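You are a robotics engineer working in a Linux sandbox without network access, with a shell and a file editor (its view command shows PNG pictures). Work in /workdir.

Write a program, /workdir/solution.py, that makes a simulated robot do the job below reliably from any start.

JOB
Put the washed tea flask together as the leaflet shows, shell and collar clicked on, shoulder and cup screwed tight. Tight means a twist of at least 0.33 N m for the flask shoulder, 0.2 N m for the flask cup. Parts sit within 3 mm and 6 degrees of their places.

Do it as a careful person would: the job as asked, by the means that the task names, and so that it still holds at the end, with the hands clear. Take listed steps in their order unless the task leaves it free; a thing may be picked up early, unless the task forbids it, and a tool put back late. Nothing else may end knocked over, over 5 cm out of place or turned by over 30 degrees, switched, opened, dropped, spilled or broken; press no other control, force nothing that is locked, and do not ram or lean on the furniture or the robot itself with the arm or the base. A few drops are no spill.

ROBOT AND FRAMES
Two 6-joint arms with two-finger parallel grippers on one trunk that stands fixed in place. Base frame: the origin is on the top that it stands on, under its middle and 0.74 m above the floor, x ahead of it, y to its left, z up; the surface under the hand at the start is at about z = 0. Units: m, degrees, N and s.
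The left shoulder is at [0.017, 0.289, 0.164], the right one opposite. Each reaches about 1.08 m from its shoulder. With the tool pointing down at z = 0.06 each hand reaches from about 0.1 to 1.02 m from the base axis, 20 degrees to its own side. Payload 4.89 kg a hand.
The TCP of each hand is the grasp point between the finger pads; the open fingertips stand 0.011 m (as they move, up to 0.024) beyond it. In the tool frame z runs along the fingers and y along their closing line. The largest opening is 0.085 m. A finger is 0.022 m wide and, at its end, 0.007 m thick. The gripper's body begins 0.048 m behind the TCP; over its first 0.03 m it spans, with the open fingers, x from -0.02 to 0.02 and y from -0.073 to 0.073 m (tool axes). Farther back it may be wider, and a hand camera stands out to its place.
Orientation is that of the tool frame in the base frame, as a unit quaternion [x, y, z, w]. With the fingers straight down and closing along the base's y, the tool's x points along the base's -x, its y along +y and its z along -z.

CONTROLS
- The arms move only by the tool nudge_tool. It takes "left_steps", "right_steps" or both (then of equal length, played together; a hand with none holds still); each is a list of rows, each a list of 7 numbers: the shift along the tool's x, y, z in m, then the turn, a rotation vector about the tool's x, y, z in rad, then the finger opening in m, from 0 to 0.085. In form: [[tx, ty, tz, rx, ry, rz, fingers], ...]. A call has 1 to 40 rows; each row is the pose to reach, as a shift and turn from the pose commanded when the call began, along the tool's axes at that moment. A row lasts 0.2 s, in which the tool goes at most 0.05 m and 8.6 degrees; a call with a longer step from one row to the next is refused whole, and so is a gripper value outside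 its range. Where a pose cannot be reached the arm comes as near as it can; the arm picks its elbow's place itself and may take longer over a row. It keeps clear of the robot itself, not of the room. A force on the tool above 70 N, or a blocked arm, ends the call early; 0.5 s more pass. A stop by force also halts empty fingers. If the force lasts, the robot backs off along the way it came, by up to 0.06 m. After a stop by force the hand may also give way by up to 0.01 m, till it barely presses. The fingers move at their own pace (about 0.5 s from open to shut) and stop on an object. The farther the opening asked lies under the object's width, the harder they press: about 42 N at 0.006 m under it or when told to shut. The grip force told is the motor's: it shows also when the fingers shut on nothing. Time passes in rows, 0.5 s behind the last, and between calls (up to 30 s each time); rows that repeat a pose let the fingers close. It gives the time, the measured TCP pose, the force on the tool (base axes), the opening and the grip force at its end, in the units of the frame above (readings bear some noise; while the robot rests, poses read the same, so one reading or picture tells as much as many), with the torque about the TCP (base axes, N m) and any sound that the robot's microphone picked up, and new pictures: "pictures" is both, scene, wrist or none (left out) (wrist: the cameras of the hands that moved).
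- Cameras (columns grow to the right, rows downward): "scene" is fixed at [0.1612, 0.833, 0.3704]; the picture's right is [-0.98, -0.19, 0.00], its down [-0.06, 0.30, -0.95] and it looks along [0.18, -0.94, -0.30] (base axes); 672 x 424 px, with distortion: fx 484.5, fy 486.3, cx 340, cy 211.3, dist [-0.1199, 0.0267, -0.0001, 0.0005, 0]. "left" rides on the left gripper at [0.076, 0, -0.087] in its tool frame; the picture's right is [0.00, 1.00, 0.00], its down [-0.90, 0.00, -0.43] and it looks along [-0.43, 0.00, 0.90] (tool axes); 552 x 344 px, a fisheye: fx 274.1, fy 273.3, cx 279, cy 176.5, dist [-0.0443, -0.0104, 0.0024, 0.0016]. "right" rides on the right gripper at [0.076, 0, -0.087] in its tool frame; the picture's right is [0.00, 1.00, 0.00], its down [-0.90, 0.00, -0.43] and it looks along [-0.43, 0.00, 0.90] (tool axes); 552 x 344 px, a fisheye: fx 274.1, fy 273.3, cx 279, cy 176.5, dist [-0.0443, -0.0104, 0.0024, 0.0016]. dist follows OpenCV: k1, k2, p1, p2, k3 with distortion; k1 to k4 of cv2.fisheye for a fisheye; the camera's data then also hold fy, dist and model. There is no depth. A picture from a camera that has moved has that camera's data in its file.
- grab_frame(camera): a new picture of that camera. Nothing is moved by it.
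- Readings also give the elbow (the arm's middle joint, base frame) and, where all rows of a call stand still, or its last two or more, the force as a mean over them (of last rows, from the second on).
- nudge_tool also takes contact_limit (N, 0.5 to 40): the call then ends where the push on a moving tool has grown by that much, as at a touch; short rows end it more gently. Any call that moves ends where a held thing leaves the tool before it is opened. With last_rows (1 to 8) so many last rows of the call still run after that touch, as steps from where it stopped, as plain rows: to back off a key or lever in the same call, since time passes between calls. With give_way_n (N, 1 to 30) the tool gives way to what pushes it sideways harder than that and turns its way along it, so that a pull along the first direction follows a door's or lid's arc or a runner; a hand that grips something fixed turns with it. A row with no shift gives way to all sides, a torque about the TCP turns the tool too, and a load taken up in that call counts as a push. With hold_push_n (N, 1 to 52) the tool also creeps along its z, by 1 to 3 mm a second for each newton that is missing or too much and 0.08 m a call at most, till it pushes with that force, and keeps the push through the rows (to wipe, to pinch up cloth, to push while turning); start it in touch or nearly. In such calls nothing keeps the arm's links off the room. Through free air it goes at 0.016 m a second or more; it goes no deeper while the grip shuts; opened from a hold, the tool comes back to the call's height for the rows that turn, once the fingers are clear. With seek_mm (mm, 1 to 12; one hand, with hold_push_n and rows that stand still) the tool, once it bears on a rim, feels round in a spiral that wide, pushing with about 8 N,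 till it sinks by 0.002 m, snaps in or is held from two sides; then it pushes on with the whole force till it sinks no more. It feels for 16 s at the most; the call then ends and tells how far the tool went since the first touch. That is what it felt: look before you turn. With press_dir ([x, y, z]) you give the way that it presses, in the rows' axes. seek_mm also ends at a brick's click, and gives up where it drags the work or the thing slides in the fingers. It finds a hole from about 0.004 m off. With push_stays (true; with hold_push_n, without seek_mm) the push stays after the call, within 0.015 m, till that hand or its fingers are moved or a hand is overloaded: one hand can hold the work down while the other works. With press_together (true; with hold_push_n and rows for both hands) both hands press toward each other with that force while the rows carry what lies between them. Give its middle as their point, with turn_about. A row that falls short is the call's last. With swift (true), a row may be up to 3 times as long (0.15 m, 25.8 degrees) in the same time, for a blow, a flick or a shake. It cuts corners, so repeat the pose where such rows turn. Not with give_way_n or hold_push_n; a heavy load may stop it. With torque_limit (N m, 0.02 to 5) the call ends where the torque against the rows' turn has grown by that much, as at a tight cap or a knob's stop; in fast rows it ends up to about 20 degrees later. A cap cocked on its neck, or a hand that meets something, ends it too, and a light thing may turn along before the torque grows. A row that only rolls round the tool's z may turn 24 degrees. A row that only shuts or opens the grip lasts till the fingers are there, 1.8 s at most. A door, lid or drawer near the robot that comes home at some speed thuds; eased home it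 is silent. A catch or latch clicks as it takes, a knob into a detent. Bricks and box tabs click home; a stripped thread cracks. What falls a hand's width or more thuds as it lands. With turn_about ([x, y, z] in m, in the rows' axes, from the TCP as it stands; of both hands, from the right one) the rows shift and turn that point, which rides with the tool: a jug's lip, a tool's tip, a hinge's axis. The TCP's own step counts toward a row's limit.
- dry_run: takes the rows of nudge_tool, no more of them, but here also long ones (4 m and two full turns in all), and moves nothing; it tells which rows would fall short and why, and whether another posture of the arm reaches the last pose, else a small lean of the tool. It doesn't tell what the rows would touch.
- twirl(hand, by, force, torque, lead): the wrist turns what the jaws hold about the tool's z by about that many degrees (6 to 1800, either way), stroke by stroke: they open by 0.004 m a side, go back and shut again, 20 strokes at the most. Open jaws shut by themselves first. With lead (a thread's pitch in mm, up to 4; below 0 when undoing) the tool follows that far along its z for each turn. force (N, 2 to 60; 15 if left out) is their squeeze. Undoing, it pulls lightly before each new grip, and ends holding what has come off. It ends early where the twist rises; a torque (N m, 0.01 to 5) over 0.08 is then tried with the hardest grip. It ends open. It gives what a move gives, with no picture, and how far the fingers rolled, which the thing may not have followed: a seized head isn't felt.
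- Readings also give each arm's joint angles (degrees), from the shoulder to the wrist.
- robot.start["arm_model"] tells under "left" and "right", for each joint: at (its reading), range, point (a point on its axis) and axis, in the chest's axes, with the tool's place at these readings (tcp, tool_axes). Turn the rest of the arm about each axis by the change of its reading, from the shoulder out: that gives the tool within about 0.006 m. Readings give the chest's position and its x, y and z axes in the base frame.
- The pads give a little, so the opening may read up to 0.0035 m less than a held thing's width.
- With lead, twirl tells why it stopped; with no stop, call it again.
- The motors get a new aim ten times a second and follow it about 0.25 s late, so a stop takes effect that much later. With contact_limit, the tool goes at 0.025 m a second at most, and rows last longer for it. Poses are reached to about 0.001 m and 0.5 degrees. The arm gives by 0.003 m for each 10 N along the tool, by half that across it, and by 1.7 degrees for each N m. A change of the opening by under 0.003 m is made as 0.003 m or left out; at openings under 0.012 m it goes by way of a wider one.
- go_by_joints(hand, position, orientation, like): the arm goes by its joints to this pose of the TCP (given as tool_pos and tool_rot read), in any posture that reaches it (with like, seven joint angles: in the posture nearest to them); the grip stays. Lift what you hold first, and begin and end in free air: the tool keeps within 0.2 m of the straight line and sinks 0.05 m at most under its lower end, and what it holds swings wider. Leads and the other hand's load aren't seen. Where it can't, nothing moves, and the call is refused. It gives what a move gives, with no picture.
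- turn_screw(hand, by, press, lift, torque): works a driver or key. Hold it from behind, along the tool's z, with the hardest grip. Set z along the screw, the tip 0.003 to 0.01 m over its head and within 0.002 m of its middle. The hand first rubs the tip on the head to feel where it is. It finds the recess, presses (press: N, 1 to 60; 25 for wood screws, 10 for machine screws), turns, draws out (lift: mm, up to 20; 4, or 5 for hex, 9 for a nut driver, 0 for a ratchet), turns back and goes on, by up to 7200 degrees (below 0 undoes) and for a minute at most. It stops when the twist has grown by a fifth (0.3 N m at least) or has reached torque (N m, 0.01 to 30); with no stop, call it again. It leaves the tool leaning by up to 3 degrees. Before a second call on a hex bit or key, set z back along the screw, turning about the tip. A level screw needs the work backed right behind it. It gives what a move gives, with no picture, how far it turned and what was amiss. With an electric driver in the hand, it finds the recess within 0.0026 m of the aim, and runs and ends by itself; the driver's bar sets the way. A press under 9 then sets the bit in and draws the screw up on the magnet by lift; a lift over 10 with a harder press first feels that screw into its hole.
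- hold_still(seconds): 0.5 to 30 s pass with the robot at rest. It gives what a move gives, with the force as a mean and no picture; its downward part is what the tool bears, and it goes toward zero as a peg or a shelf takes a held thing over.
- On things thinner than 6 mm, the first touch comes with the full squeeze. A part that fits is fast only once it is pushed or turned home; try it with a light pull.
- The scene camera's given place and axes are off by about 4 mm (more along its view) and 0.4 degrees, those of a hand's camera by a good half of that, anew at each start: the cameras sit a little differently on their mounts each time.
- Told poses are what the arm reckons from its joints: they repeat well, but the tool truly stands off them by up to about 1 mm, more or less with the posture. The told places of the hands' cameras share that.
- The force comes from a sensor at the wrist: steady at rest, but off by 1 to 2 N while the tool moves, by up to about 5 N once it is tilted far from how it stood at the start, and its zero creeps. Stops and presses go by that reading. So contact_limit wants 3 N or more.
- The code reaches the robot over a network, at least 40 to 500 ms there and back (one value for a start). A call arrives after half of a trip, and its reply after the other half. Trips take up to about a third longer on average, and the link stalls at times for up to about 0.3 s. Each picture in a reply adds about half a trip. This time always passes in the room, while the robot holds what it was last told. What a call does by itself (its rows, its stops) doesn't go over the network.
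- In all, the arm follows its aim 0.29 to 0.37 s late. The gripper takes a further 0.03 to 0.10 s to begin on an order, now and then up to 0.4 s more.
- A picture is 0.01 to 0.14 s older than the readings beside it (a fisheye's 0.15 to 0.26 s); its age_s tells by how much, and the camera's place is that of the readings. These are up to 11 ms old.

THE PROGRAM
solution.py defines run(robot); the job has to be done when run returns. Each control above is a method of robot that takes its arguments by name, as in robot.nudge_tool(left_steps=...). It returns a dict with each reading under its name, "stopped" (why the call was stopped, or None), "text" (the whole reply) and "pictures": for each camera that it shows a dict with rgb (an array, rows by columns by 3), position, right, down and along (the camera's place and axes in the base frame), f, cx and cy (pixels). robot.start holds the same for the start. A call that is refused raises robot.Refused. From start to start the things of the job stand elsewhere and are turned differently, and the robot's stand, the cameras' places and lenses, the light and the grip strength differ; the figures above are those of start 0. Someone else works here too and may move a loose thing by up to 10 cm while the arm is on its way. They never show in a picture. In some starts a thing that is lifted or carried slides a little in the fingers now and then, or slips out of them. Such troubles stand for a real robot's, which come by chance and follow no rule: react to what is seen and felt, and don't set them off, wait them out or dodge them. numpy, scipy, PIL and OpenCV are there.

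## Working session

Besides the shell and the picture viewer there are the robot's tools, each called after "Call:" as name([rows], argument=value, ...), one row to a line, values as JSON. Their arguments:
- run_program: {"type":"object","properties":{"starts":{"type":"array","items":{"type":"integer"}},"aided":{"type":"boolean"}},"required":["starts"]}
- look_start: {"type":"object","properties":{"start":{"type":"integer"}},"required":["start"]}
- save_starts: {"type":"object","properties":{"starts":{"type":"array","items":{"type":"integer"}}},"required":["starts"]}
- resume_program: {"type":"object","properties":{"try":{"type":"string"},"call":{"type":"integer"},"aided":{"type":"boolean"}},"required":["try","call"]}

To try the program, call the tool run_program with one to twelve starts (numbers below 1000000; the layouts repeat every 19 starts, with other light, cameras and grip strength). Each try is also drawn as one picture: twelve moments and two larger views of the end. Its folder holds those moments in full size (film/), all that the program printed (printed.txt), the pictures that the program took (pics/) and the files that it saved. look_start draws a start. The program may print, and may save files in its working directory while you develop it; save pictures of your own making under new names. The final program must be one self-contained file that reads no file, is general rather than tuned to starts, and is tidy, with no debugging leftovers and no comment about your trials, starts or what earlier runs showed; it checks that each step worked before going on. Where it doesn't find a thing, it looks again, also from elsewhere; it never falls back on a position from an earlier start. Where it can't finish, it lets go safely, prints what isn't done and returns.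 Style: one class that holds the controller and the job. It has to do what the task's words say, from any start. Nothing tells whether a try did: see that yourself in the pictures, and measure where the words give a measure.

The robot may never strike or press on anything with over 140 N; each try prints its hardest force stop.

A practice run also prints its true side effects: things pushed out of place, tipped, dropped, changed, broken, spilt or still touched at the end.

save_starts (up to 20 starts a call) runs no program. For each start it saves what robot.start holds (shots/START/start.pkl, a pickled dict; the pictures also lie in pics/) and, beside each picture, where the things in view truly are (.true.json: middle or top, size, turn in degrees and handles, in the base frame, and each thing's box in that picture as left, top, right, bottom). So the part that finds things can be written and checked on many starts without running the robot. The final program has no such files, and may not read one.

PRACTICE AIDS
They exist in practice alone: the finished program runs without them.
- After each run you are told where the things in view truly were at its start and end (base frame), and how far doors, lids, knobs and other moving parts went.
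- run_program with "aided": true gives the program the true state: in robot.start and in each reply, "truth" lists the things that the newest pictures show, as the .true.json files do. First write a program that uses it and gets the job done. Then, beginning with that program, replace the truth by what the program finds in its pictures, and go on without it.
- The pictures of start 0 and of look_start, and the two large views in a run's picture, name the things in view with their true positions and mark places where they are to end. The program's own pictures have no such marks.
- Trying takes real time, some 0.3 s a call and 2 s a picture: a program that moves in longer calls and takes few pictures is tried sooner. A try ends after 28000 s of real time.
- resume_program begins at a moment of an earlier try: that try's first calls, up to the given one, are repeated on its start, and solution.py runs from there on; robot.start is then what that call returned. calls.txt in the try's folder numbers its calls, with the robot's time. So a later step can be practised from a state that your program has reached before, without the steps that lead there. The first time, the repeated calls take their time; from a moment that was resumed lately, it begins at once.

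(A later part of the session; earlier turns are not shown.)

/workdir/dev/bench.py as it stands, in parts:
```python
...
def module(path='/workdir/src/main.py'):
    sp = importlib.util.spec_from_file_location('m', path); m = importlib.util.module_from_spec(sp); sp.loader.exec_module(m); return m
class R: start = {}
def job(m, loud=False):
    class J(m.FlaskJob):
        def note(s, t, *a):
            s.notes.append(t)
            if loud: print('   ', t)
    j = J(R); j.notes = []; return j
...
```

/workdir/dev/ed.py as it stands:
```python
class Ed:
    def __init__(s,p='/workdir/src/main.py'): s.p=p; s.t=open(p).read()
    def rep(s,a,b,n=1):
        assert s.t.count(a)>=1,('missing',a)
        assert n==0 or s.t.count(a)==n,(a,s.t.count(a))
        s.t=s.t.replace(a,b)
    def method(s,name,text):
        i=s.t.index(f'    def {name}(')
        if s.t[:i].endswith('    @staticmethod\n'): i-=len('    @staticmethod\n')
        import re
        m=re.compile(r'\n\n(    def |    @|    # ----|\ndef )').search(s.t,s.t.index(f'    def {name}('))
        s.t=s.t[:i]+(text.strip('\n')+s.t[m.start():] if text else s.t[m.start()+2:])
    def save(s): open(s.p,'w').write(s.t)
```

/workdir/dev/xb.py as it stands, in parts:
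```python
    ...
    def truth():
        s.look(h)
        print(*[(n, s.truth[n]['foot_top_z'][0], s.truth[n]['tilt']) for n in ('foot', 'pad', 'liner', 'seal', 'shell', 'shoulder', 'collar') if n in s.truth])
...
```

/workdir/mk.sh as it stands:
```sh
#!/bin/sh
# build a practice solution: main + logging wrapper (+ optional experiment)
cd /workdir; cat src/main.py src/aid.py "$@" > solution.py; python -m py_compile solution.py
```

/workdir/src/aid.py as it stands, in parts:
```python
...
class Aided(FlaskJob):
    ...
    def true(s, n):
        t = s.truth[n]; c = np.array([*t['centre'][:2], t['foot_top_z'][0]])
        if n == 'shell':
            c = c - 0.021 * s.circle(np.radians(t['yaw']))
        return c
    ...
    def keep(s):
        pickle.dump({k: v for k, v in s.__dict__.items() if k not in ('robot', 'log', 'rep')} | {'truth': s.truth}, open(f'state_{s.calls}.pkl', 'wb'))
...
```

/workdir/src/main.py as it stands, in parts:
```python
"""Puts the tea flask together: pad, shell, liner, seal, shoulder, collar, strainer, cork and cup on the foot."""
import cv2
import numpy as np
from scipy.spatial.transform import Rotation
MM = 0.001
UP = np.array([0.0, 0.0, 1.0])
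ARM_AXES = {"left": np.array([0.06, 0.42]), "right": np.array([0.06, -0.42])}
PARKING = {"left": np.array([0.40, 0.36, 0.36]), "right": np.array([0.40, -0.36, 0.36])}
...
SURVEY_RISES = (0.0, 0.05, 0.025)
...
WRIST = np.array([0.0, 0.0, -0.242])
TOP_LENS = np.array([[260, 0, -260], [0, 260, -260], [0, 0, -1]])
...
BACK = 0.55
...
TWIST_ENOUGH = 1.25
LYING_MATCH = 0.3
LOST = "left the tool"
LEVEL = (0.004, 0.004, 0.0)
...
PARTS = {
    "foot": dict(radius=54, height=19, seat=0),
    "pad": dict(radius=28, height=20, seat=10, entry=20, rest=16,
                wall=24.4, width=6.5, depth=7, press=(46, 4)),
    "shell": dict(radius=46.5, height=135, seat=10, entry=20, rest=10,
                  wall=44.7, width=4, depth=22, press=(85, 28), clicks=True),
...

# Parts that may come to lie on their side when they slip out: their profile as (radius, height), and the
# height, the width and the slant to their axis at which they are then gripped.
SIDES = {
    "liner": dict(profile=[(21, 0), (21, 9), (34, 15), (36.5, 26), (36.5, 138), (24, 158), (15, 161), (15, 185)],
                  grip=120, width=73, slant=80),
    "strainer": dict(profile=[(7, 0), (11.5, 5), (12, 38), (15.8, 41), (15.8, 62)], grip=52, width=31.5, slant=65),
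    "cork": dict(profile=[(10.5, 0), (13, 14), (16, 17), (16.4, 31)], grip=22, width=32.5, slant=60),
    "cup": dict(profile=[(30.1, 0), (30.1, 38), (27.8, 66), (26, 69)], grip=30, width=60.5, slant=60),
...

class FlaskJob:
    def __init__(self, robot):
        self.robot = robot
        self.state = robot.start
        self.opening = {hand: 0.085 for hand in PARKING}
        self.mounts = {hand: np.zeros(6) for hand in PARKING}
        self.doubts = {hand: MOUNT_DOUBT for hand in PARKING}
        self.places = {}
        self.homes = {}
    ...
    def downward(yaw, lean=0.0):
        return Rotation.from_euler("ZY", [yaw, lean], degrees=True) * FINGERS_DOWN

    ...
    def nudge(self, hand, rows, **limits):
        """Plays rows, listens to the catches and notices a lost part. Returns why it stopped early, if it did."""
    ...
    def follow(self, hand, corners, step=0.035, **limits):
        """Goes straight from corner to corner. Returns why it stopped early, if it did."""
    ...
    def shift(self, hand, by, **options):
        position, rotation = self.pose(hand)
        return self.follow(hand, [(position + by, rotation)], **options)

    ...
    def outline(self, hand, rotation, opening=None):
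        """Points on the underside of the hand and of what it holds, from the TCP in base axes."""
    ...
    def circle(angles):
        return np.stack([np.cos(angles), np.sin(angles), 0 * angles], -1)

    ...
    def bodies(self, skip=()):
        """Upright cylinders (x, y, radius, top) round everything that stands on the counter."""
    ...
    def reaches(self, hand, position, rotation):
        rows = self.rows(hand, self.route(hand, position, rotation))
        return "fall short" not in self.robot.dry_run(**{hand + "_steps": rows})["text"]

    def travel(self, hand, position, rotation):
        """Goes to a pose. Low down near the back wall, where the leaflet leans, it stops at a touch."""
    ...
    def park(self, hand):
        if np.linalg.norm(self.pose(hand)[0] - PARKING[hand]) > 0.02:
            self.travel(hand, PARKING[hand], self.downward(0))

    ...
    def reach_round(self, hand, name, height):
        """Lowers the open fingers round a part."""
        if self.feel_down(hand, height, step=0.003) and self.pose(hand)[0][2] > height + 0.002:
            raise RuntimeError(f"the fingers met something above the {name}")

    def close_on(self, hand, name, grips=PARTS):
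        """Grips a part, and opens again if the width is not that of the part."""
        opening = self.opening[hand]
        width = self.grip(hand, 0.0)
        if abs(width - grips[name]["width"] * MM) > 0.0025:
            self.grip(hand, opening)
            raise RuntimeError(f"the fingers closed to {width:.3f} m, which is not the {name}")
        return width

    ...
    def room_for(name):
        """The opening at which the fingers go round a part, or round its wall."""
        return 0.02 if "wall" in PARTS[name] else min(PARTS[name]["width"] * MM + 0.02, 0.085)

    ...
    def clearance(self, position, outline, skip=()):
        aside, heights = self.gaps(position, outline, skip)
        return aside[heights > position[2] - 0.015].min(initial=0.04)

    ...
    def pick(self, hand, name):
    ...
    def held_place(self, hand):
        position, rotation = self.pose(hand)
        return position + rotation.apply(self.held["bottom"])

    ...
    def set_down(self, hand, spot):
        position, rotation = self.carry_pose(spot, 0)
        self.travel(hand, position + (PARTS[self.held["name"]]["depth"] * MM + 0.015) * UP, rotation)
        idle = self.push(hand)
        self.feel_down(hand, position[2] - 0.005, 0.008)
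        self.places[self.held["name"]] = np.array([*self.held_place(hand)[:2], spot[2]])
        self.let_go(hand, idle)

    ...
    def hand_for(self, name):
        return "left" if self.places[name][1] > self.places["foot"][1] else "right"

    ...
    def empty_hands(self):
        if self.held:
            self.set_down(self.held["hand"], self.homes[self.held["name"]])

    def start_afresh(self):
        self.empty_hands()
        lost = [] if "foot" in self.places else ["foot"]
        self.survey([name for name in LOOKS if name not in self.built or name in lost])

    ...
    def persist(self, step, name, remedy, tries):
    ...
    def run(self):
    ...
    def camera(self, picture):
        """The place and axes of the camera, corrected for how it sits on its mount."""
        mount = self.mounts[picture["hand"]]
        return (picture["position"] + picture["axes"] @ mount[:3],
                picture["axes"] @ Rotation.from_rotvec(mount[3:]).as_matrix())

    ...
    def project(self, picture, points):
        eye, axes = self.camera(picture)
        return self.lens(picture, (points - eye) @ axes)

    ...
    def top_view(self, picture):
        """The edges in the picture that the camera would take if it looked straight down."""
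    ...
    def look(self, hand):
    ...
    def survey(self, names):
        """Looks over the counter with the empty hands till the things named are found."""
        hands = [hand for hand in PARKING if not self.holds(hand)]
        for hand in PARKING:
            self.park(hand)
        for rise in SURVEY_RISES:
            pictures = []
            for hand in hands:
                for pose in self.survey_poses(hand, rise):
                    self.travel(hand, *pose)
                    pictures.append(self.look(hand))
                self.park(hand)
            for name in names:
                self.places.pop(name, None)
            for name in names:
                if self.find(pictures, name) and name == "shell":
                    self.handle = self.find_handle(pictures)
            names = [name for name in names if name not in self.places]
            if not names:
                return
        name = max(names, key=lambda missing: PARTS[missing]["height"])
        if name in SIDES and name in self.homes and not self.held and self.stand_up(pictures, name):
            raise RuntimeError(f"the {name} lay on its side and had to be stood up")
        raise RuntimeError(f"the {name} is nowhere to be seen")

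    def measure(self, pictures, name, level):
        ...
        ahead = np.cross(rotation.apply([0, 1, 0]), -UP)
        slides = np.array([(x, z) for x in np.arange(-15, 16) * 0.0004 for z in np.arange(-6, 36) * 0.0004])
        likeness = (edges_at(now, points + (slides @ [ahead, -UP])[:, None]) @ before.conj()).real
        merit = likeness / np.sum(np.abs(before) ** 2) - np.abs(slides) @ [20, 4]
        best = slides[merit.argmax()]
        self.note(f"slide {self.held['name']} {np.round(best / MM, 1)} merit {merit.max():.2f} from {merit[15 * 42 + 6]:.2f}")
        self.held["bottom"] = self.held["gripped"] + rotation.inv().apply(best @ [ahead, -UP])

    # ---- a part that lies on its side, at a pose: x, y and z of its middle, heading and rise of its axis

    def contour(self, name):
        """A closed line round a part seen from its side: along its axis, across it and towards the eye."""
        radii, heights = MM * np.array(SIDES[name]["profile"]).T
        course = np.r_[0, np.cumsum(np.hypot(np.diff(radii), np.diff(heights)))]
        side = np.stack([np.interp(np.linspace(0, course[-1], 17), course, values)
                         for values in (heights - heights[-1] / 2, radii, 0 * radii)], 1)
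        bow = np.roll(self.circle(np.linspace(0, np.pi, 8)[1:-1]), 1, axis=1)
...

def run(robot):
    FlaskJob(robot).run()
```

```bash
cd /workdir && cp src/main.py src/main_v7_allsides.py && python - <<'EOF'
import sys; sys.path.insert(0,'dev')
from ed import Ed
e=Ed()
i=e.t.index('# Parts that may come to lie on their side'); j=e.t.index('class FlaskJob')
e.t=e.t[:i]+'''# The liner topples easily if it slips out. Its profile as (radius, height), the height of its axis when it
# lies, and the height, the width and the slant to its axis at which it is then gripped.
LYING = dict(profile=[(21, 0), (21, 9), (34, 15), (36.5, 26), (36.5, 138), (24, 158), (15, 161), (15, 185)],
             axis=41, grip=110, width=73, slant=80, least=0.29)


'''+e.t[j:]
e.rep('LYING_MATCH = 0.3\n','')
e.rep('''    def close_on(self, hand, name, grips=PARTS):''','''    def close_on(self, hand, name, grip=None):''')
e.rep('''grips[name]["width"] * MM) > 0.0025''','''(grip or PARTS[name])["width"] * MM) > 0.0025''')
e.rep('''        for rise in SURVEY_RISES:
            pictures = []
''','''        earlier = []
        for rise in SURVEY_RISES:
            pictures = []
''')
e.rep('''                return
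        name = max(names, key=lambda missing: PARTS[missing]["height"])
        if name in SIDES and name in self.homes and not self.held and self.stand_up(pictures, name):
            raise RuntimeError(f"the {name} lay on its side and had to be stood up")
        raise RuntimeError(f"the {name} is nowhere to be seen")''','''                return
            earlier += pictures
        if "liner" in names and "liner" in self.homes and not self.held and self.stand_up(earlier):
            raise RuntimeError("the liner lay on its side and had to be stood up")
        raise RuntimeError(f"the {names[0]} is nowhere to be seen")''')
i=e.t.index('    # ---- a part that lies on its side'); j=e.t.index('def run(robot)')
e.t=e.t[:i]+'''    # ---- the liner on its side, at a pose: x, y and z of its middle and the heading of its neck

    def contour(self):
        """A closed line round the liner seen from its side: along its axis, across it and towards the eye."""
        radii, heights = MM * np.array(LYING["profile"]).T
        course = np.r_[0, np.cumsum(np.hypot(np.diff(radii), np.diff(heights)))]
        side = np.stack([np.interp(np.linspace(0, course[-1], 17), course, values)
                         for values in (heights - heights[-1] / 2, radii, 0 * radii)], 1)
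        bow = np.roll(self.circle(np.linspace(0, np.pi, 8)[1:-1]), 1, axis=1)
        bottom, top = (end * [1, 0, 0] + end[1] * bow for end in side[[0, -1]])
        return np.r_[side, top, side[::-1] * [1, -1, 1], bottom[::-1], side[:1]]

    def side_votes(self, pictures, poses, blur):
        """How well the pictures show the contour of the liner at each of some poses."""
        votes, looks = np.zeros(len(poses)), np.full(len(poses), 0.5)
        for picture in pictures:
            eye, axes = self.camera(picture)
            rays = poses[:, :3] - eye
            steep = np.linalg.norm(rays[:, :2], axis=1) < -0.55 * rays[:, 2]
            along = self.circle(poses[steep, 3])
            across = np.cross(along, rays[steep])
            across /= np.linalg.norm(across, axis=1, keepdims=True)
            points = rays[steep, None] + self.contour() @ np.stack([along, across, np.cross(along, across)], 1)
            points = points @ (TOP_LENS @ picture["axes"] @ axes.T).T
            pixels = (points[..., 0] + 1j * points[..., 1]) / points[..., 2]
            runs, middles = np.diff(pixels), (pixels[:, 1:] + pixels[:, :-1] + 1 + 1j) / 2
            layers = cv2.GaussianBlur(np.dstack(self.top_view(picture)), (0, 0), blur)
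            cosine, sine, seen = layers[np.int32(middles.imag).clip(0, 520), np.int32(middles.real).clip(0, 520)].T
            votes[steep] -= ((cosine - 1j * sine) * (runs / runs.conj()).T).real.mean(0)
            looks[steep] += seen.mean(0)
        return votes / looks

    def find_lying(self, pictures):
        """Closes in on the pose, away from all else, that the pictures bear out best. Returns how well, and it."""
        things = np.r_[self.bodies(), [[*axis, 0.15, 0] for axis in ARM_AXES.values()]]
        poses = np.array(np.meshgrid(np.arange(0.14, 0.61, 0.008), np.arange(-0.56, 0.56, 0.008),
                                     LYING["axis"] * MM, np.arange(24) * np.pi / 12)).reshape(4, -1).T
        poses = poses[(np.linalg.norm(poses[:, None, :2] - things[:, :2], axis=2) > things[:, 2] + 0.02).all(1)]
        steps = np.array(np.meshgrid(*([-s, 0, s] for s in (0.004, 0.004)), 0, [-0.08, 0, 0.08])).reshape(4, 1, -1).T
        for spread in 0.7 ** np.arange(7):
            votes = self.side_votes(pictures, poses, 0.5 + 2 * spread)
            best = poses[np.argsort(-votes)[:300]]
            poses = np.concatenate(best + spread * steps)
        return votes.max(), best[0]

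    def slanted_room(self, hand, position, rotation):
        """How far a slanted hand keeps from the things round it, and its wrist from the back wall."""
        wrist = position + rotation.apply(WRIST)
        return min(self.clearance(position, self.outline(hand, rotation, 0.085)), BACK + 0.05 - wrist[0])

    def slanted_grips(self, pose):
        """Ways to stand the liner up: cost, hand, grip, a spot where a part stood before and the pose there.

        At that spot the hand slants across its arm and away from the flask, which keeps the wrist off the counter.
        """
        lying = Rotation.from_euler("ZY", [pose[3], np.pi / 2])
        things = self.bodies()
        spots = [self.homes[name] for name in ("liner", "shell", "pad")]
        for hand, own in (("left", 1), ("right", -1)):
            for slant in (self.downward(180, LYING["slant"]), self.downward(0, -LYING["slant"])):
                grip = LYING["grip"] * MM * UP - slant.apply([0, 0, 0.003])
                taking = pose[:3] + lying.apply(grip - PARTS["liner"]["height"] / 2 * MM * UP), lying * slant
                for (rank, spot), turn in itertools.product(enumerate(spots), (-90, 90, -65, 65)):
                    outward = np.degrees(np.arctan2(*(spot[:2] - ARM_AXES[hand])[::-1]))
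                    spin = Rotation.from_euler("z", outward + 180 + turn, degrees=True)
                    setting = spot + spin.apply(grip), spin * slant
                    aside = own * (setting[0] + setting[1].apply(WRIST) - self.places["foot"])[1]
                    room = min(self.slanted_room(hand, *taking), self.slanted_room(hand, *setting),
                               *(np.linalg.norm(things[:, :2] - spot[:2], axis=1) - things[:, 2] - 0.035))
                    if room > 0 and aside > 0.13:
                        yield 0.005 * rank - 0.01 * own * pose[1] - min(room, 0.015), hand, taking, spot, setting

    def stand_up(self, pictures):
        """Stands the liner up again. Returns whether the pictures showed it lying."""
        vote, pose = self.find_lying(pictures)
        self.note(f"lying {np.round(pose, 3)} vote {vote:.2f}", True)
        if vote < LYING["least"]:
            return False
        for _, hand, taking, spot, setting in sorted(self.slanted_grips(pose), key=lambda way: way[0]):
            if self.reaches(hand, *taking) and self.reaches(hand, *setting):
                break
        else:
            raise RuntimeError("the liner lies on its side where it cannot be taken")
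        (position, rotation), (target, upright) = taking, setting
        self.note(f"stand up {hand} {np.round(position, 3)} {np.round(rotation.apply(UP), 2)} to {np.round(spot, 3)} {np.round(upright.apply(UP), 2)}", True)
        self.grip(hand, 0.085)
        self.travel(hand, position + 0.09 * UP, rotation)
        self.reach_round(hand, "liner", position[2])
        self.held = dict(hand=hand, name="liner", bottom=upright.inv().apply(spot - target), axes=upright.inv(),
                         width=self.close_on(hand, "liner", LYING), room=0.085)
        self.homes["liner"] = spot
        self.shift(hand, (PARKING[hand][2] - position[2]) * UP, step=0.02)
        self.set_down(hand, spot)
        self.shift(hand, PARTS["liner"]["height"] * MM * UP)
        return True


'''+e.t[j:]
e.rep('import cv2\n','import itertools\n\nimport cv2\n')
e.save()
EOF
cat > dev/lie6.py <<'EOF'
import sys; sys.path.insert(0,'dev')
from bench import *
m=module(); MM=0.001
np.set_printoptions(precision=3)
for r in sys.argv[1:]:
    fs=[f for f in sorted(glob.glob(f'runs/{r}/shot_*')) if '_survey_' in f or 'after' in f]
    if r[:3] in ('079','081'): groups=[fs[-12:]]
    elif r[:3]=='072': groups=[fs[12:24],fs[12:48]]
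    elif r in ('084_start222','084_start224'): groups=[fs[12:24]]
    elif r[:3]=='084': groups=[fs[-24:-12],fs[-12:]]
    for g in groups:
        pics=[picture(m,f) for f in g]; j=job(m)
        for p in pics: j.mounts[p['hand']]=p['mount']
        T={t['name'].split()[-1]:t for p in pics for t in p['truth']}
        n='liner'
        if n not in T: print(r,'no liner'); continue
        j.places={k:np.array([*T[k]['centre'][:2],0.004]) for k in m.PARTS if k in T and k!=n}
        if T[n]['tilt']<10: j.places[n]=np.array([*T[n]['centre'][:2],0.004])
        t0=time.time(); v,p=j.find_lying(pics)
        print(r,len(g),'tilt',T[n]['tilt'],T[n]['centre'],f'vote {v:.2f}',p,'err',np.round((p[:3]-T[n]['centre'])*1e3),f'{time.time()-t0:.0f}s',flush=True)
EOF
nproc; ls runs | grep -E '^(079|081|084|072_start179)' | xargs -P 4 -n 1 python dev/lie6.py 2>&1 | sort
```

```text
2
072_start179 12 tilt 90 [0.359, 0.237, 0.041] vote 0.50 [0.36  0.238 0.041 2.07 ] err [1. 1. 0.] 13s
072_start179 36 tilt 90 [0.359, 0.237, 0.041] vote 0.51 [0.36  0.238 0.041 2.07 ] err [1. 1. 0.] 45s
079_start200 12 tilt 0 [0.42, 0.143, 0.097] vote 0.31 [ 0.581 -0.12   0.041  4.82 ] err [ 161. -263.  -56.] 12s
079_start201 12 tilt 90 [0.529, -0.157, 0.037] vote 0.45 [ 0.528 -0.157  0.041  4.735] err [-1. -0.  4.] 13s
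079_start202 12 tilt 92 [0.494, 0.07, 0.042] vote 0.44 [0.495 0.07  0.041 0.911] err [ 1. -0. -1.] 13s
079_start203 12 tilt 0 [0.349, 0.146, 0.097] vote 0.32 [ 0.581 -0.102  0.041  4.773] err [ 232. -248.  -56.] 12s
079_start204 12 tilt 0 [0.48, 0.197, 0.097] vote 0.36 [ 0.616 -0.055  0.041  1.634] err [ 136. -252.  -56.] 12s
079_start205 12 tilt 86 [0.528, 0.028, 0.045] vote 0.40 [0.528 0.026 0.041 5.916] err [-0. -2. -4.] 14s
081_start206 12 tilt 0 [0.489, 0.008, 0.093] vote 0.34 [ 0.616 -0.079  0.041  1.646] err [127. -87. -52.] 12s
081_start207 12 tilt 0 [0.505, 0.044, 0.097] vote 0.34 [ 0.616 -0.262  0.041  1.637] err [ 111. -306.  -56.] 12s
081_start208 12 tilt 90 [0.57, -0.184, 0.036] vote 0.26 [ 0.546 -0.182  0.041  1.425] err [-24.   2.   5.] 13s
081_start209 12 tilt 84 [0.314, 0.023, 0.043] vote 0.48 [0.314 0.024 0.041 2.324] err [ 0.  1. -2.] 14s
081_start210 12 tilt 86 [0.473, 0.112, 0.045] vote 0.38 [0.473 0.112 0.041 0.775] err [ 0.  0. -4.] 13s
081_start211 12 tilt 87 [0.54, 0.327, 0.044] vote 0.30 [0.541 0.327 0.041 1.139] err [ 1. -0. -3.] 11s
084_start220 12 tilt 90 [0.521, -0.16, 0.037] vote 0.41 [ 0.52  -0.162  0.041  4.729] err [-1. -2.  4.] 13s
084_start220 12 tilt 90 [0.521, -0.16, 0.037] vote 0.41 [ 0.521 -0.161  0.041  4.724] err [-0. -1.  4.] 14s
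084_start221 12 tilt 0 [0.293, -0.062, 0.112] vote 0.27 [0.599 0.113 0.041 4.712] err [306. 175. -71.] 13s
084_start221 12 tilt 0 [0.293, -0.062, 0.112] vote 0.27 [0.599 0.113 0.041 4.72 ] err [306. 175. -71.] 14s
084_start222 12 tilt 87 [0.473, 0.131, 0.044] vote 0.35 [ 0.583 -0.103  0.041  4.787] err [ 110. -234.   -3.] 13s
084_start223 12 tilt 90 [0.522, 0.304, 0.041] vote 0.35 [ 0.614 -0.055  0.041  1.613] err [  92. -359.    0.] 12s
084_start223 12 tilt 90 [0.522, 0.304, 0.041] vote 0.36 [ 0.614 -0.056  0.041  1.576] err [  92. -360.    0.] 13s
084_start224 12 tilt 90 [0.36, 0.124, 0.041] vote 0.41 [0.36  0.122 0.041 1.899] err [-0. -2.  0.] 14s
084_start225 12 tilt 91 [0.585, 0.123, 0.044] vote 0.32 [0.585 0.124 0.041 1.56 ] err [ 0.  1. -3.] 6s
084_start225 12 tilt 91 [0.585, 0.123, 0.044] vote 0.35 [0.587 0.123 0.041 1.571] err [ 2.  0. -3.] 6s
```

```bash
cd /workdir && cat > dev/lie7.py <<'EOF'
import sys; sys.path.insert(0,'dev')
from bench import *
m=module(); MM=0.001
np.set_printoptions(precision=2)
def seg(j,pictures,poses,blur):
    self=j; votes, looks = np.zeros((len(j.contour())-1,len(poses))), np.full((len(j.contour())-1,len(poses)), 0.5)
    for picture in pictures:
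        eye, axes = self.camera(picture); rays = poses[:, :3] - eye
        steep = np.linalg.norm(rays[:, :2], axis=1) < -0.55 * rays[:, 2]
        along = self.circle(poses[steep, 3]); across = np.cross(along, rays[steep]); across /= np.linalg.norm(across, axis=1, keepdims=True)
        points = rays[steep, None] + self.contour() @ np.stack([along, across, np.cross(along, across)], 1)
        points = points @ (m.TOP_LENS @ picture["axes"] @ axes.T).T
        pixels = (points[..., 0] + 1j * points[..., 1]) / points[..., 2]
        runs, middles = np.diff(pixels), (pixels[:, 1:] + pixels[:, :-1] + 1 + 1j) / 2
        layers = cv2.GaussianBlur(np.dstack(self.top_view(picture)), (0, 0), blur)
        cosine, sine, seen = layers[np.int32(middles.imag).clip(0, 520), np.int32(middles.real).clip(0, 520)].T
        votes[:,steep] -= ((cosine - 1j * sine) * (runs / runs.conj()).T).real; looks[:,steep] += seen
    return votes/looks
C={'072_start179':[(0.36,0.238,2.07,1)],'079_start200':[(0.581,-0.12,4.82,0)],'079_start201':[(0.528,-0.157,4.735,1)],'079_start202':[(0.495,0.07,0.911,1)],'079_start203':[(0.581,-0.102,4.773,0)],'079_start204':[(0.616,-0.055,1.634,0)],
'079_start205':[(0.528,0.026,5.916,1)],'081_start206':[(0.616,-0.079,1.646,0)],'081_start207':[(0.616,-0.262,1.637,0)],'081_start209':[(0.314,0.024,2.324,1)],'081_start210':[(0.473,0.112,0.775,1)],'081_start211':[(0.541,0.327,1.139,1)],
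'084_start220':[(0.52,-0.162,4.729,1)],'084_start222':[(0.583,-0.103,4.787,0)],'084_start223':[(0.614,-0.055,1.613,0),(0.526,0.306,1.947,1),(0.522,0.304,1.9,1)],'084_start224':[(0.36,0.122,1.899,1)],'084_start225':[(0.585,0.124,1.56,1)]}
for r,cs in C.items():
    fs=[f for f in sorted(glob.glob(f'runs/{r}/shot_*')) if '_survey_' in f or 'after' in f]
    g=fs[12:24] if r in ('072_start179','084_start222','084_start224') else fs[-12:]
    pics=[picture(m,f) for f in g]; j=job(m)
    for p in pics: j.mounts[p['hand']]=p['mount']
    for x,y,a,ok in cs:
        v=seg(j,pics,np.array([[x,y,0.041,a]]),0.75)[:,0]
        print(r[4:],'TRUE ' if ok else 'false',''.join(str(int(np.clip(10*t,0,9))) if t>-0.05 else '-' for t in v[:16]),''.join(str(int(np.clip(10*t,0,9))) if t>-0.05 else '-' for t in v[16:23]),''.join(str(int(np.clip(10*t,0,9))) if t>-0.05 else '-' for t in v[23:39]),''.join(str(int(np.clip(10*t,0,9))) if t>-0.05 else '-' for t in v[39:]),round(v.mean(),2))
print(np.round(j.contour()*1e3).astype(int).tolist())
EOF
python dev/lie7.py
```

```text
start179 TRUE  4315342444442544 1434545 8456467675776630 4432564 0.48
start200 false 045540503-4-1-2- 0125652 -7001154655554-5 3454200 0.28
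start201 TRUE  45373674513-3142 3115375 7230-66554467666 -665543 0.44
start202 TRUE  3234344243112223 2253112 2547777777576543 3571730 0.43
start203 false 0656015455-2---- 2344443 -0011244676555-3 5332100 0.29
start204 false -30433334666105- 4455654 660004-15543321- 2443100 0.31
start205 TRUE  342543455666-6-5 3--41-3 3103666667727513 10-1452 0.36
start206 false -434566766662-4- 6767653 17301--00216620- 1201300 0.3
start207 false -211115356652-3- 5444431 -54013035346543- 6654222 0.32
start209 TRUE  4346664577787535 10130-0 3332356566666631 4237642 0.46
start210 TRUE  0255344333443236 321---2 5132675577677733 -240242 0.38
start211 TRUE  -202025310232115 300-0-1 4344564453356634 043030- 0.28
start220 TRUE  3425777535503244 1233432 7621101002356655 2553541 0.39
start222 false 066632414434010- 1224652 -5002345566555-5 434220- 0.32
start223 false -212455677660-5- 3555766 063015-35445440- 1432210 0.32
start223 TRUE  110555432234-300 0021-00 4524566342233304 0004042 0.28
start223 TRUE  0-02111212121211 0-31013 5523355603034100 0004331 0.22
start224 TRUE  3334444343453123 3011334 6312356566666630 227532- 0.39
start225 TRUE  6467771221211047 5565-23 63102232100-3130 21003-- 0.28
[[-92, 21, 0], [-82, 24, 0], [-75, 34, 0], [-63, 36, 0], [-50, 36, 0], [-37, 36, 0], [-25, 36, 0], [-12, 36, 0], [1, 36, 0], [13, 36, 0], [26, 36, 0], [39, 36, 0], [51, 33, 0], [62, 26, 0], [68, 16, 0], [80, 15, 0], [92, 15, 0], [92, 14, 7], [92, 9, 12], [92, 3, 15], [92, -3, 15], [92, -9, 12], [92, -14, 7], [92, -15, 0], [80, -15, 0], [68, -16, 0], [62, -26, 0], [51, -33, 0], [39, -36, 0], [26, -36, 0], [13, -36, 0], [1, -36, 0], [-12, -36, 0], [-25, -36, 0], [-37, -36, 0], [-50, -36, 0], [-63, -36, 0], [-75, -34, 0], [-82, -24, 0], [-92, -21, 0], [-92, -19, 9], [-92, -13, 16], [-92, -5, 20], [-92, 5, 20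], [-92, 13, 16], [-92, 19, 9], [-92, 21, 0]]
```

```bash
cd /workdir && python - <<'EOF'
import sys; sys.path.insert(0,'dev')
from bench import *
m=module()
tiles=[]
for r,g,pose in (('084_start223',slice(-12,None),(0.526,0.306,0.041,1.947)),('084_start222',slice(12,24),(0.473,0.131,0.044,0)),('081_start208',slice(-12,None),(0.57,-0.184,0.036,1.57)),('084_start225',slice(-12,None),(0.585,0.124,0.041,1.56))):
    fs=[f for f in sorted(glob.glob(f'runs/{r}/shot_*')) if '_survey_' in f or 'after' in f][g]
    pics=[picture(m,f) for f in fs]; j=job(m)
    pics.sort(key=lambda p: np.linalg.norm(p['position'][:2]-pose[:2]))
    row=[]
    for p in pics[:3]:
        c=np.int32(j.project(p,np.array(pose[:3]))); im=cv2.copyMakeBorder(p['rgb'][...,::-1],100,100,100,100,cv2.BORDER_CONSTANT)
        row.append(cv2.resize(im[c[1]+10:c[1]+190,c[0]+10:c[0]+190],None,fx=1.7,fy=1.7,interpolation=cv2.INTER_CUBIC))
    tiles.append(np.hstack(row))
cv2.imwrite('view/ly.png',np.vstack(tiles))
EOF
```

```text
(no output)
```

View /workdir/view/ly.png

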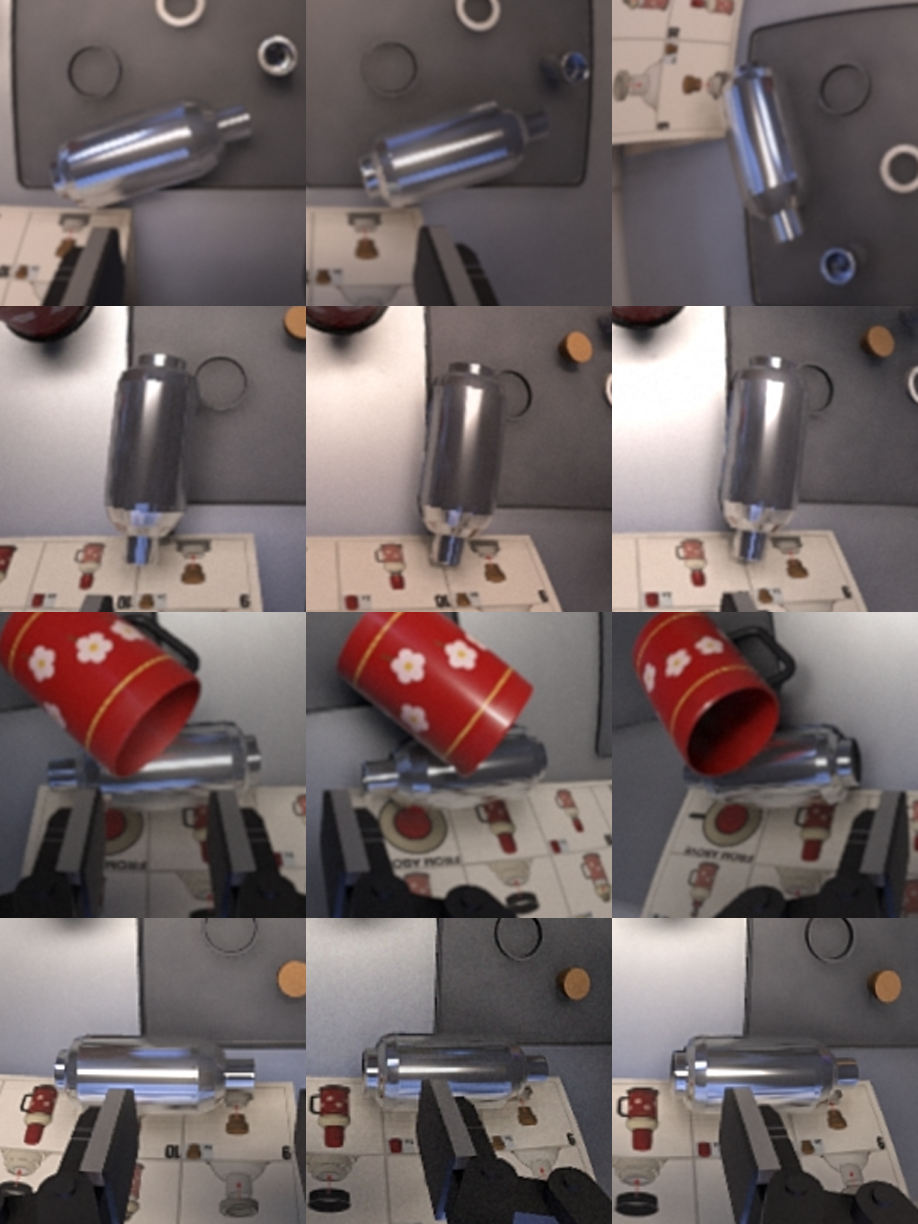

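```bash
cd /workdir && python - <<'EOF'
import sys; sys.path.insert(0,'dev')
from ed import Ed
e=Ed()
e.rep('''        earlier = []
        for rise in SURVEY_RISES:''','''        for rise in SURVEY_RISES:''')
e.rep('''            earlier += pictures
        if "liner" in names and "liner" in self.homes and not self.held and self.stand_up(earlier):
            raise RuntimeError("the liner lay on its side and had to be stood up")
''','''            if "liner" in names and "liner" in self.homes and not self.held and rise == SURVEY_RISES[0]:
                self.stand_up(pictures)
''')
e.rep('''                self.park(hand)
            for name in names:
                self.places.pop(name, None)
''','''                self.park(hand)
            self.first_sight = self.first_sight or pictures
            for name in names:
                self.places.pop(name, None)
''')
e.rep('''        self.homes = {}
''','''        self.homes = {}
        self.first_sight = None
''')
e.rep('''        """How well the pictures show the contour of the liner at each of some poses."""
        votes, looks = np.zeros(len(poses)), np.full(len(poses), 0.5)
        for picture in pictures:
''','''        """How much better the pictures show the liner's contour at some poses than those of the first survey."""
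        votes, looks = np.zeros(len(poses)), np.full(len(poses), 0.5)
        for picture, first in zip(pictures, self.first_sight):
''')
e.rep('''            layers = cv2.GaussianBlur(np.dstack(self.top_view(picture)), (0, 0), blur)
''','''            layers = np.dstack(self.top_view(picture)) - np.dstack(self.top_view(first)) * np.float32([0.7, 0.7, 0])
            layers = cv2.GaussianBlur(layers, (0, 0), blur)
''')
e.save()
EOF
cat > dev/lie6.py <<'EOF'
import sys; sys.path.insert(0,'dev')
from bench import *
m=module(); MM=0.001
np.set_printoptions(precision=3)
for r in sys.argv[1:]:
    fs=[f for f in sorted(glob.glob(f'runs/{r}/shot_*')) if '_survey_' in f or 'after' in f]
    g=fs[12:24] if r in ('072_start179','084_start222','084_start224') else fs[-12:]
    pics=[picture(m,f) for f in g]; j=job(m); j.first_sight=[picture(m,f) for f in fs[:12]]
    for p in pics: j.mounts[p['hand']]=p['mount']
    d=max(np.linalg.norm(a['position']-b['position']) for a,b in zip(pics,j.first_sight))
    T={t['name'].split()[-1]:t for p in pics for t in p['truth']}
    n='liner'
    if n not in T: print(r,'no liner'); continue
    j.places={k:np.array([*T[k]['centre'][:2],0.004]) for k in m.PARTS if k in T and k!=n}
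    t0=time.time(); v,p=j.find_lying(pics)
    print(r,f'{d*1e3:.1f}','tilt',T[n]['tilt'],T[n]['centre'],f'vote {v:.2f}',p,'err',np.round((p[:3]-T[n]['centre'])*1e3),f'{time.time()-t0:.0f}s',flush=True)
EOF
ls runs | grep -E '^(079|081|084|072_start179)' | xargs -P 2 -n 1 python dev/lie6.py 2>&1 | sort
```

```text
072_start179 2.4 tilt 90 [0.359, 0.237, 0.041] vote 0.50 [0.359 0.238 0.041 2.064] err [0. 1. 0.] 9s
079_start200 2.8 tilt 0 [0.42, 0.143, 0.097] vote 0.21 [ 0.309 -0.343  0.041  3.055] err [-111. -486.  -56.] 9s
079_start201 2.1 tilt 90 [0.529, -0.157, 0.037] vote 0.49 [ 0.528 -0.157  0.041  4.736] err [-1. -0.  4.] 8s
079_start202 2.3 tilt 92 [0.494, 0.07, 0.042] vote 0.43 [0.494 0.069 0.041 0.911] err [ 0. -1. -1.] 8s
079_start203 2.5 tilt 0 [0.349, 0.146, 0.097] vote 0.16 [0.611 0.219 0.041 4.626] err [262.  73. -56.] 8s
079_start204 2.0 tilt 0 [0.48, 0.197, 0.097] vote 0.13 [0.381 0.424 0.041 4.688] err [-99. 227. -56.] 8s
079_start205 2.1 tilt 86 [0.528, 0.028, 0.045] vote 0.41 [0.529 0.026 0.041 5.913] err [ 1. -2. -4.] 8s
081_start206 0.0 tilt 0 [0.489, 0.008, 0.093] vote 0.10 [ 0.616 -0.079  0.041  1.646] err [127. -87. -52.] 8s
081_start207 0.0 tilt 0 [0.505, 0.044, 0.097] vote 0.10 [ 0.616 -0.262  0.041  1.637] err [ 111. -306.  -56.] 8s
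081_start208 2.3 tilt 90 [0.57, -0.184, 0.036] vote 0.36 [ 0.568 -0.186  0.041  4.806] err [-2. -2.  5.] 8s
081_start209 2.8 tilt 84 [0.314, 0.023, 0.043] vote 0.49 [0.314 0.024 0.041 2.317] err [ 0.  1. -2.] 9s
081_start210 2.5 tilt 86 [0.473, 0.112, 0.045] vote 0.39 [0.473 0.112 0.041 0.775] err [ 0.  0. -4.] 9s
081_start211 1.7 tilt 87 [0.54, 0.327, 0.044] vote 0.30 [0.542 0.327 0.041 1.131] err [ 2.  0. -3.] 7s
084_start220 1.7 tilt 90 [0.521, -0.16, 0.037] vote 0.34 [ 0.529 -0.16   0.041  4.765] err [8. 0. 4.] 9s
084_start221 3.6 tilt 0 [0.293, -0.062, 0.112] vote 0.27 [ 0.231 -0.319  0.041  4.024] err [ -62. -257.  -71.] 9s
084_start222 2.3 tilt 87 [0.473, 0.131, 0.044] vote 0.34 [0.474 0.129 0.041 6.138] err [ 1. -2. -3.] 9s
084_start223 2.4 tilt 90 [0.522, 0.304, 0.041] vote 0.26 [0.526 0.306 0.041 1.934] err [4. 2. 0.] 8s
084_start224 2.4 tilt 90 [0.36, 0.124, 0.041] vote 0.40 [0.36  0.123 0.041 1.899] err [-0. -1.  0.] 9s
084_start225 2.9 tilt 91 [0.585, 0.123, 0.044] vote 0.40 [0.587 0.124 0.041 1.588] err [ 2.  1. -3.] 8s
```

```bash
cd /workdir && python - <<'EOF'
import sys; sys.path.insert(0,'dev')
from ed import Ed
e=Ed()
e.rep('least=0.29)','least=0.22)')
e.rep('''        """Stands the liner up again. Returns whether the pictures showed it lying."""''','''        """Stands the liner up again if the pictures show it lying."""''')
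e.rep('''            return False
        for _, hand, taking''','''            return
        for _, hand, taking''')
e.rep('''        self.shift(hand, PARTS["liner"]["height"] * MM * UP)
        return True
''','''        self.shift(hand, PARTS["liner"]["height"] * MM * UP)
        self.park(hand)
''')
e.save()
EOF
cat > dev/xh.py <<'EOF'

# practice harness: lets the liner fall on the way up till it topples, then leaves the rest to the program
class Dropper(Aided):
    limit = 900
    def drop(s, h, name, tilt):
        p, r = s.pose(h)
        height = 0.175 * s.rng.uniform(0.3, 1.0)
        n = max(int(np.ceil((height - 0.02) / 0.025)), 2)
        if tilt:
            rot = Rotation.from_rotvec(np.radians(tilt) * s.circle(s.rng.uniform(-np.pi, np.pi))) * r
            s.follow(h, [(p + UP * 0.01, rot)], 0.025); p, r = s.pose(h)
        rows = s.rows(h, [(p + UP * 0.025 * (k + 1), r) for k in range(n + 3)])
        for row in rows[n:]: row[6] = s.room_for(name)
        s.held = None; s.opening[h] = s.room_for(name); s.nudge(h, rows)
        s.state = s.robot.hold_still(seconds=3)
        s.look(h)
    def let_go(s, hand, idle):
        if s.held['room'] == 0.085 and s.held['name'] == 'liner':
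            s.look(hand); t = s.truth['liner']; s.note(f"before release {t['centre']} tilt {t['tilt']} believed {np.round(s.held_place(hand), 3)} w {s.state[hand + '_grip_width']}", True)
        super().let_go(hand, idle)
    def fit_part(s, name):
        if name == 'liner':
            try:
                for tilt in (0, 3, 6, 9):
                    h = s.hand = s.hand_for(name); s.park('right' if h == 'left' else 'left')
                    s.places[name] = s.true(name); s.pick(h, name); s.drop(h, name, tilt)
                    if s.truth[name]['tilt'] > 3: break
            except (RuntimeError, s.robot.Refused) as e:
                print('drop trouble', name, e); s.empty_hands()
            t = s.truth[name]
            s.note(f"DROPPED {name} {t['centre']} tilt {t['tilt']} home {np.round(s.homes[name], 3)} call {s.calls}", True); s.keep()
            s.persist(lambda n: s.start_afresh(), name, lambda: None, 2)
            super().fit_part(name)
            raise RuntimeError('SUCCESS')
        super().fit_part(name)

def run(robot):
    s = Dropper(robot)
    s.rng = np.random.default_rng(int(1e6 * abs(robot.start['left_tool_pos'][0] + robot.start['right_tool_pos'][1])))
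    s.run()
EOF
./mk.sh dev/xh.py
```

```text
(no output)
```

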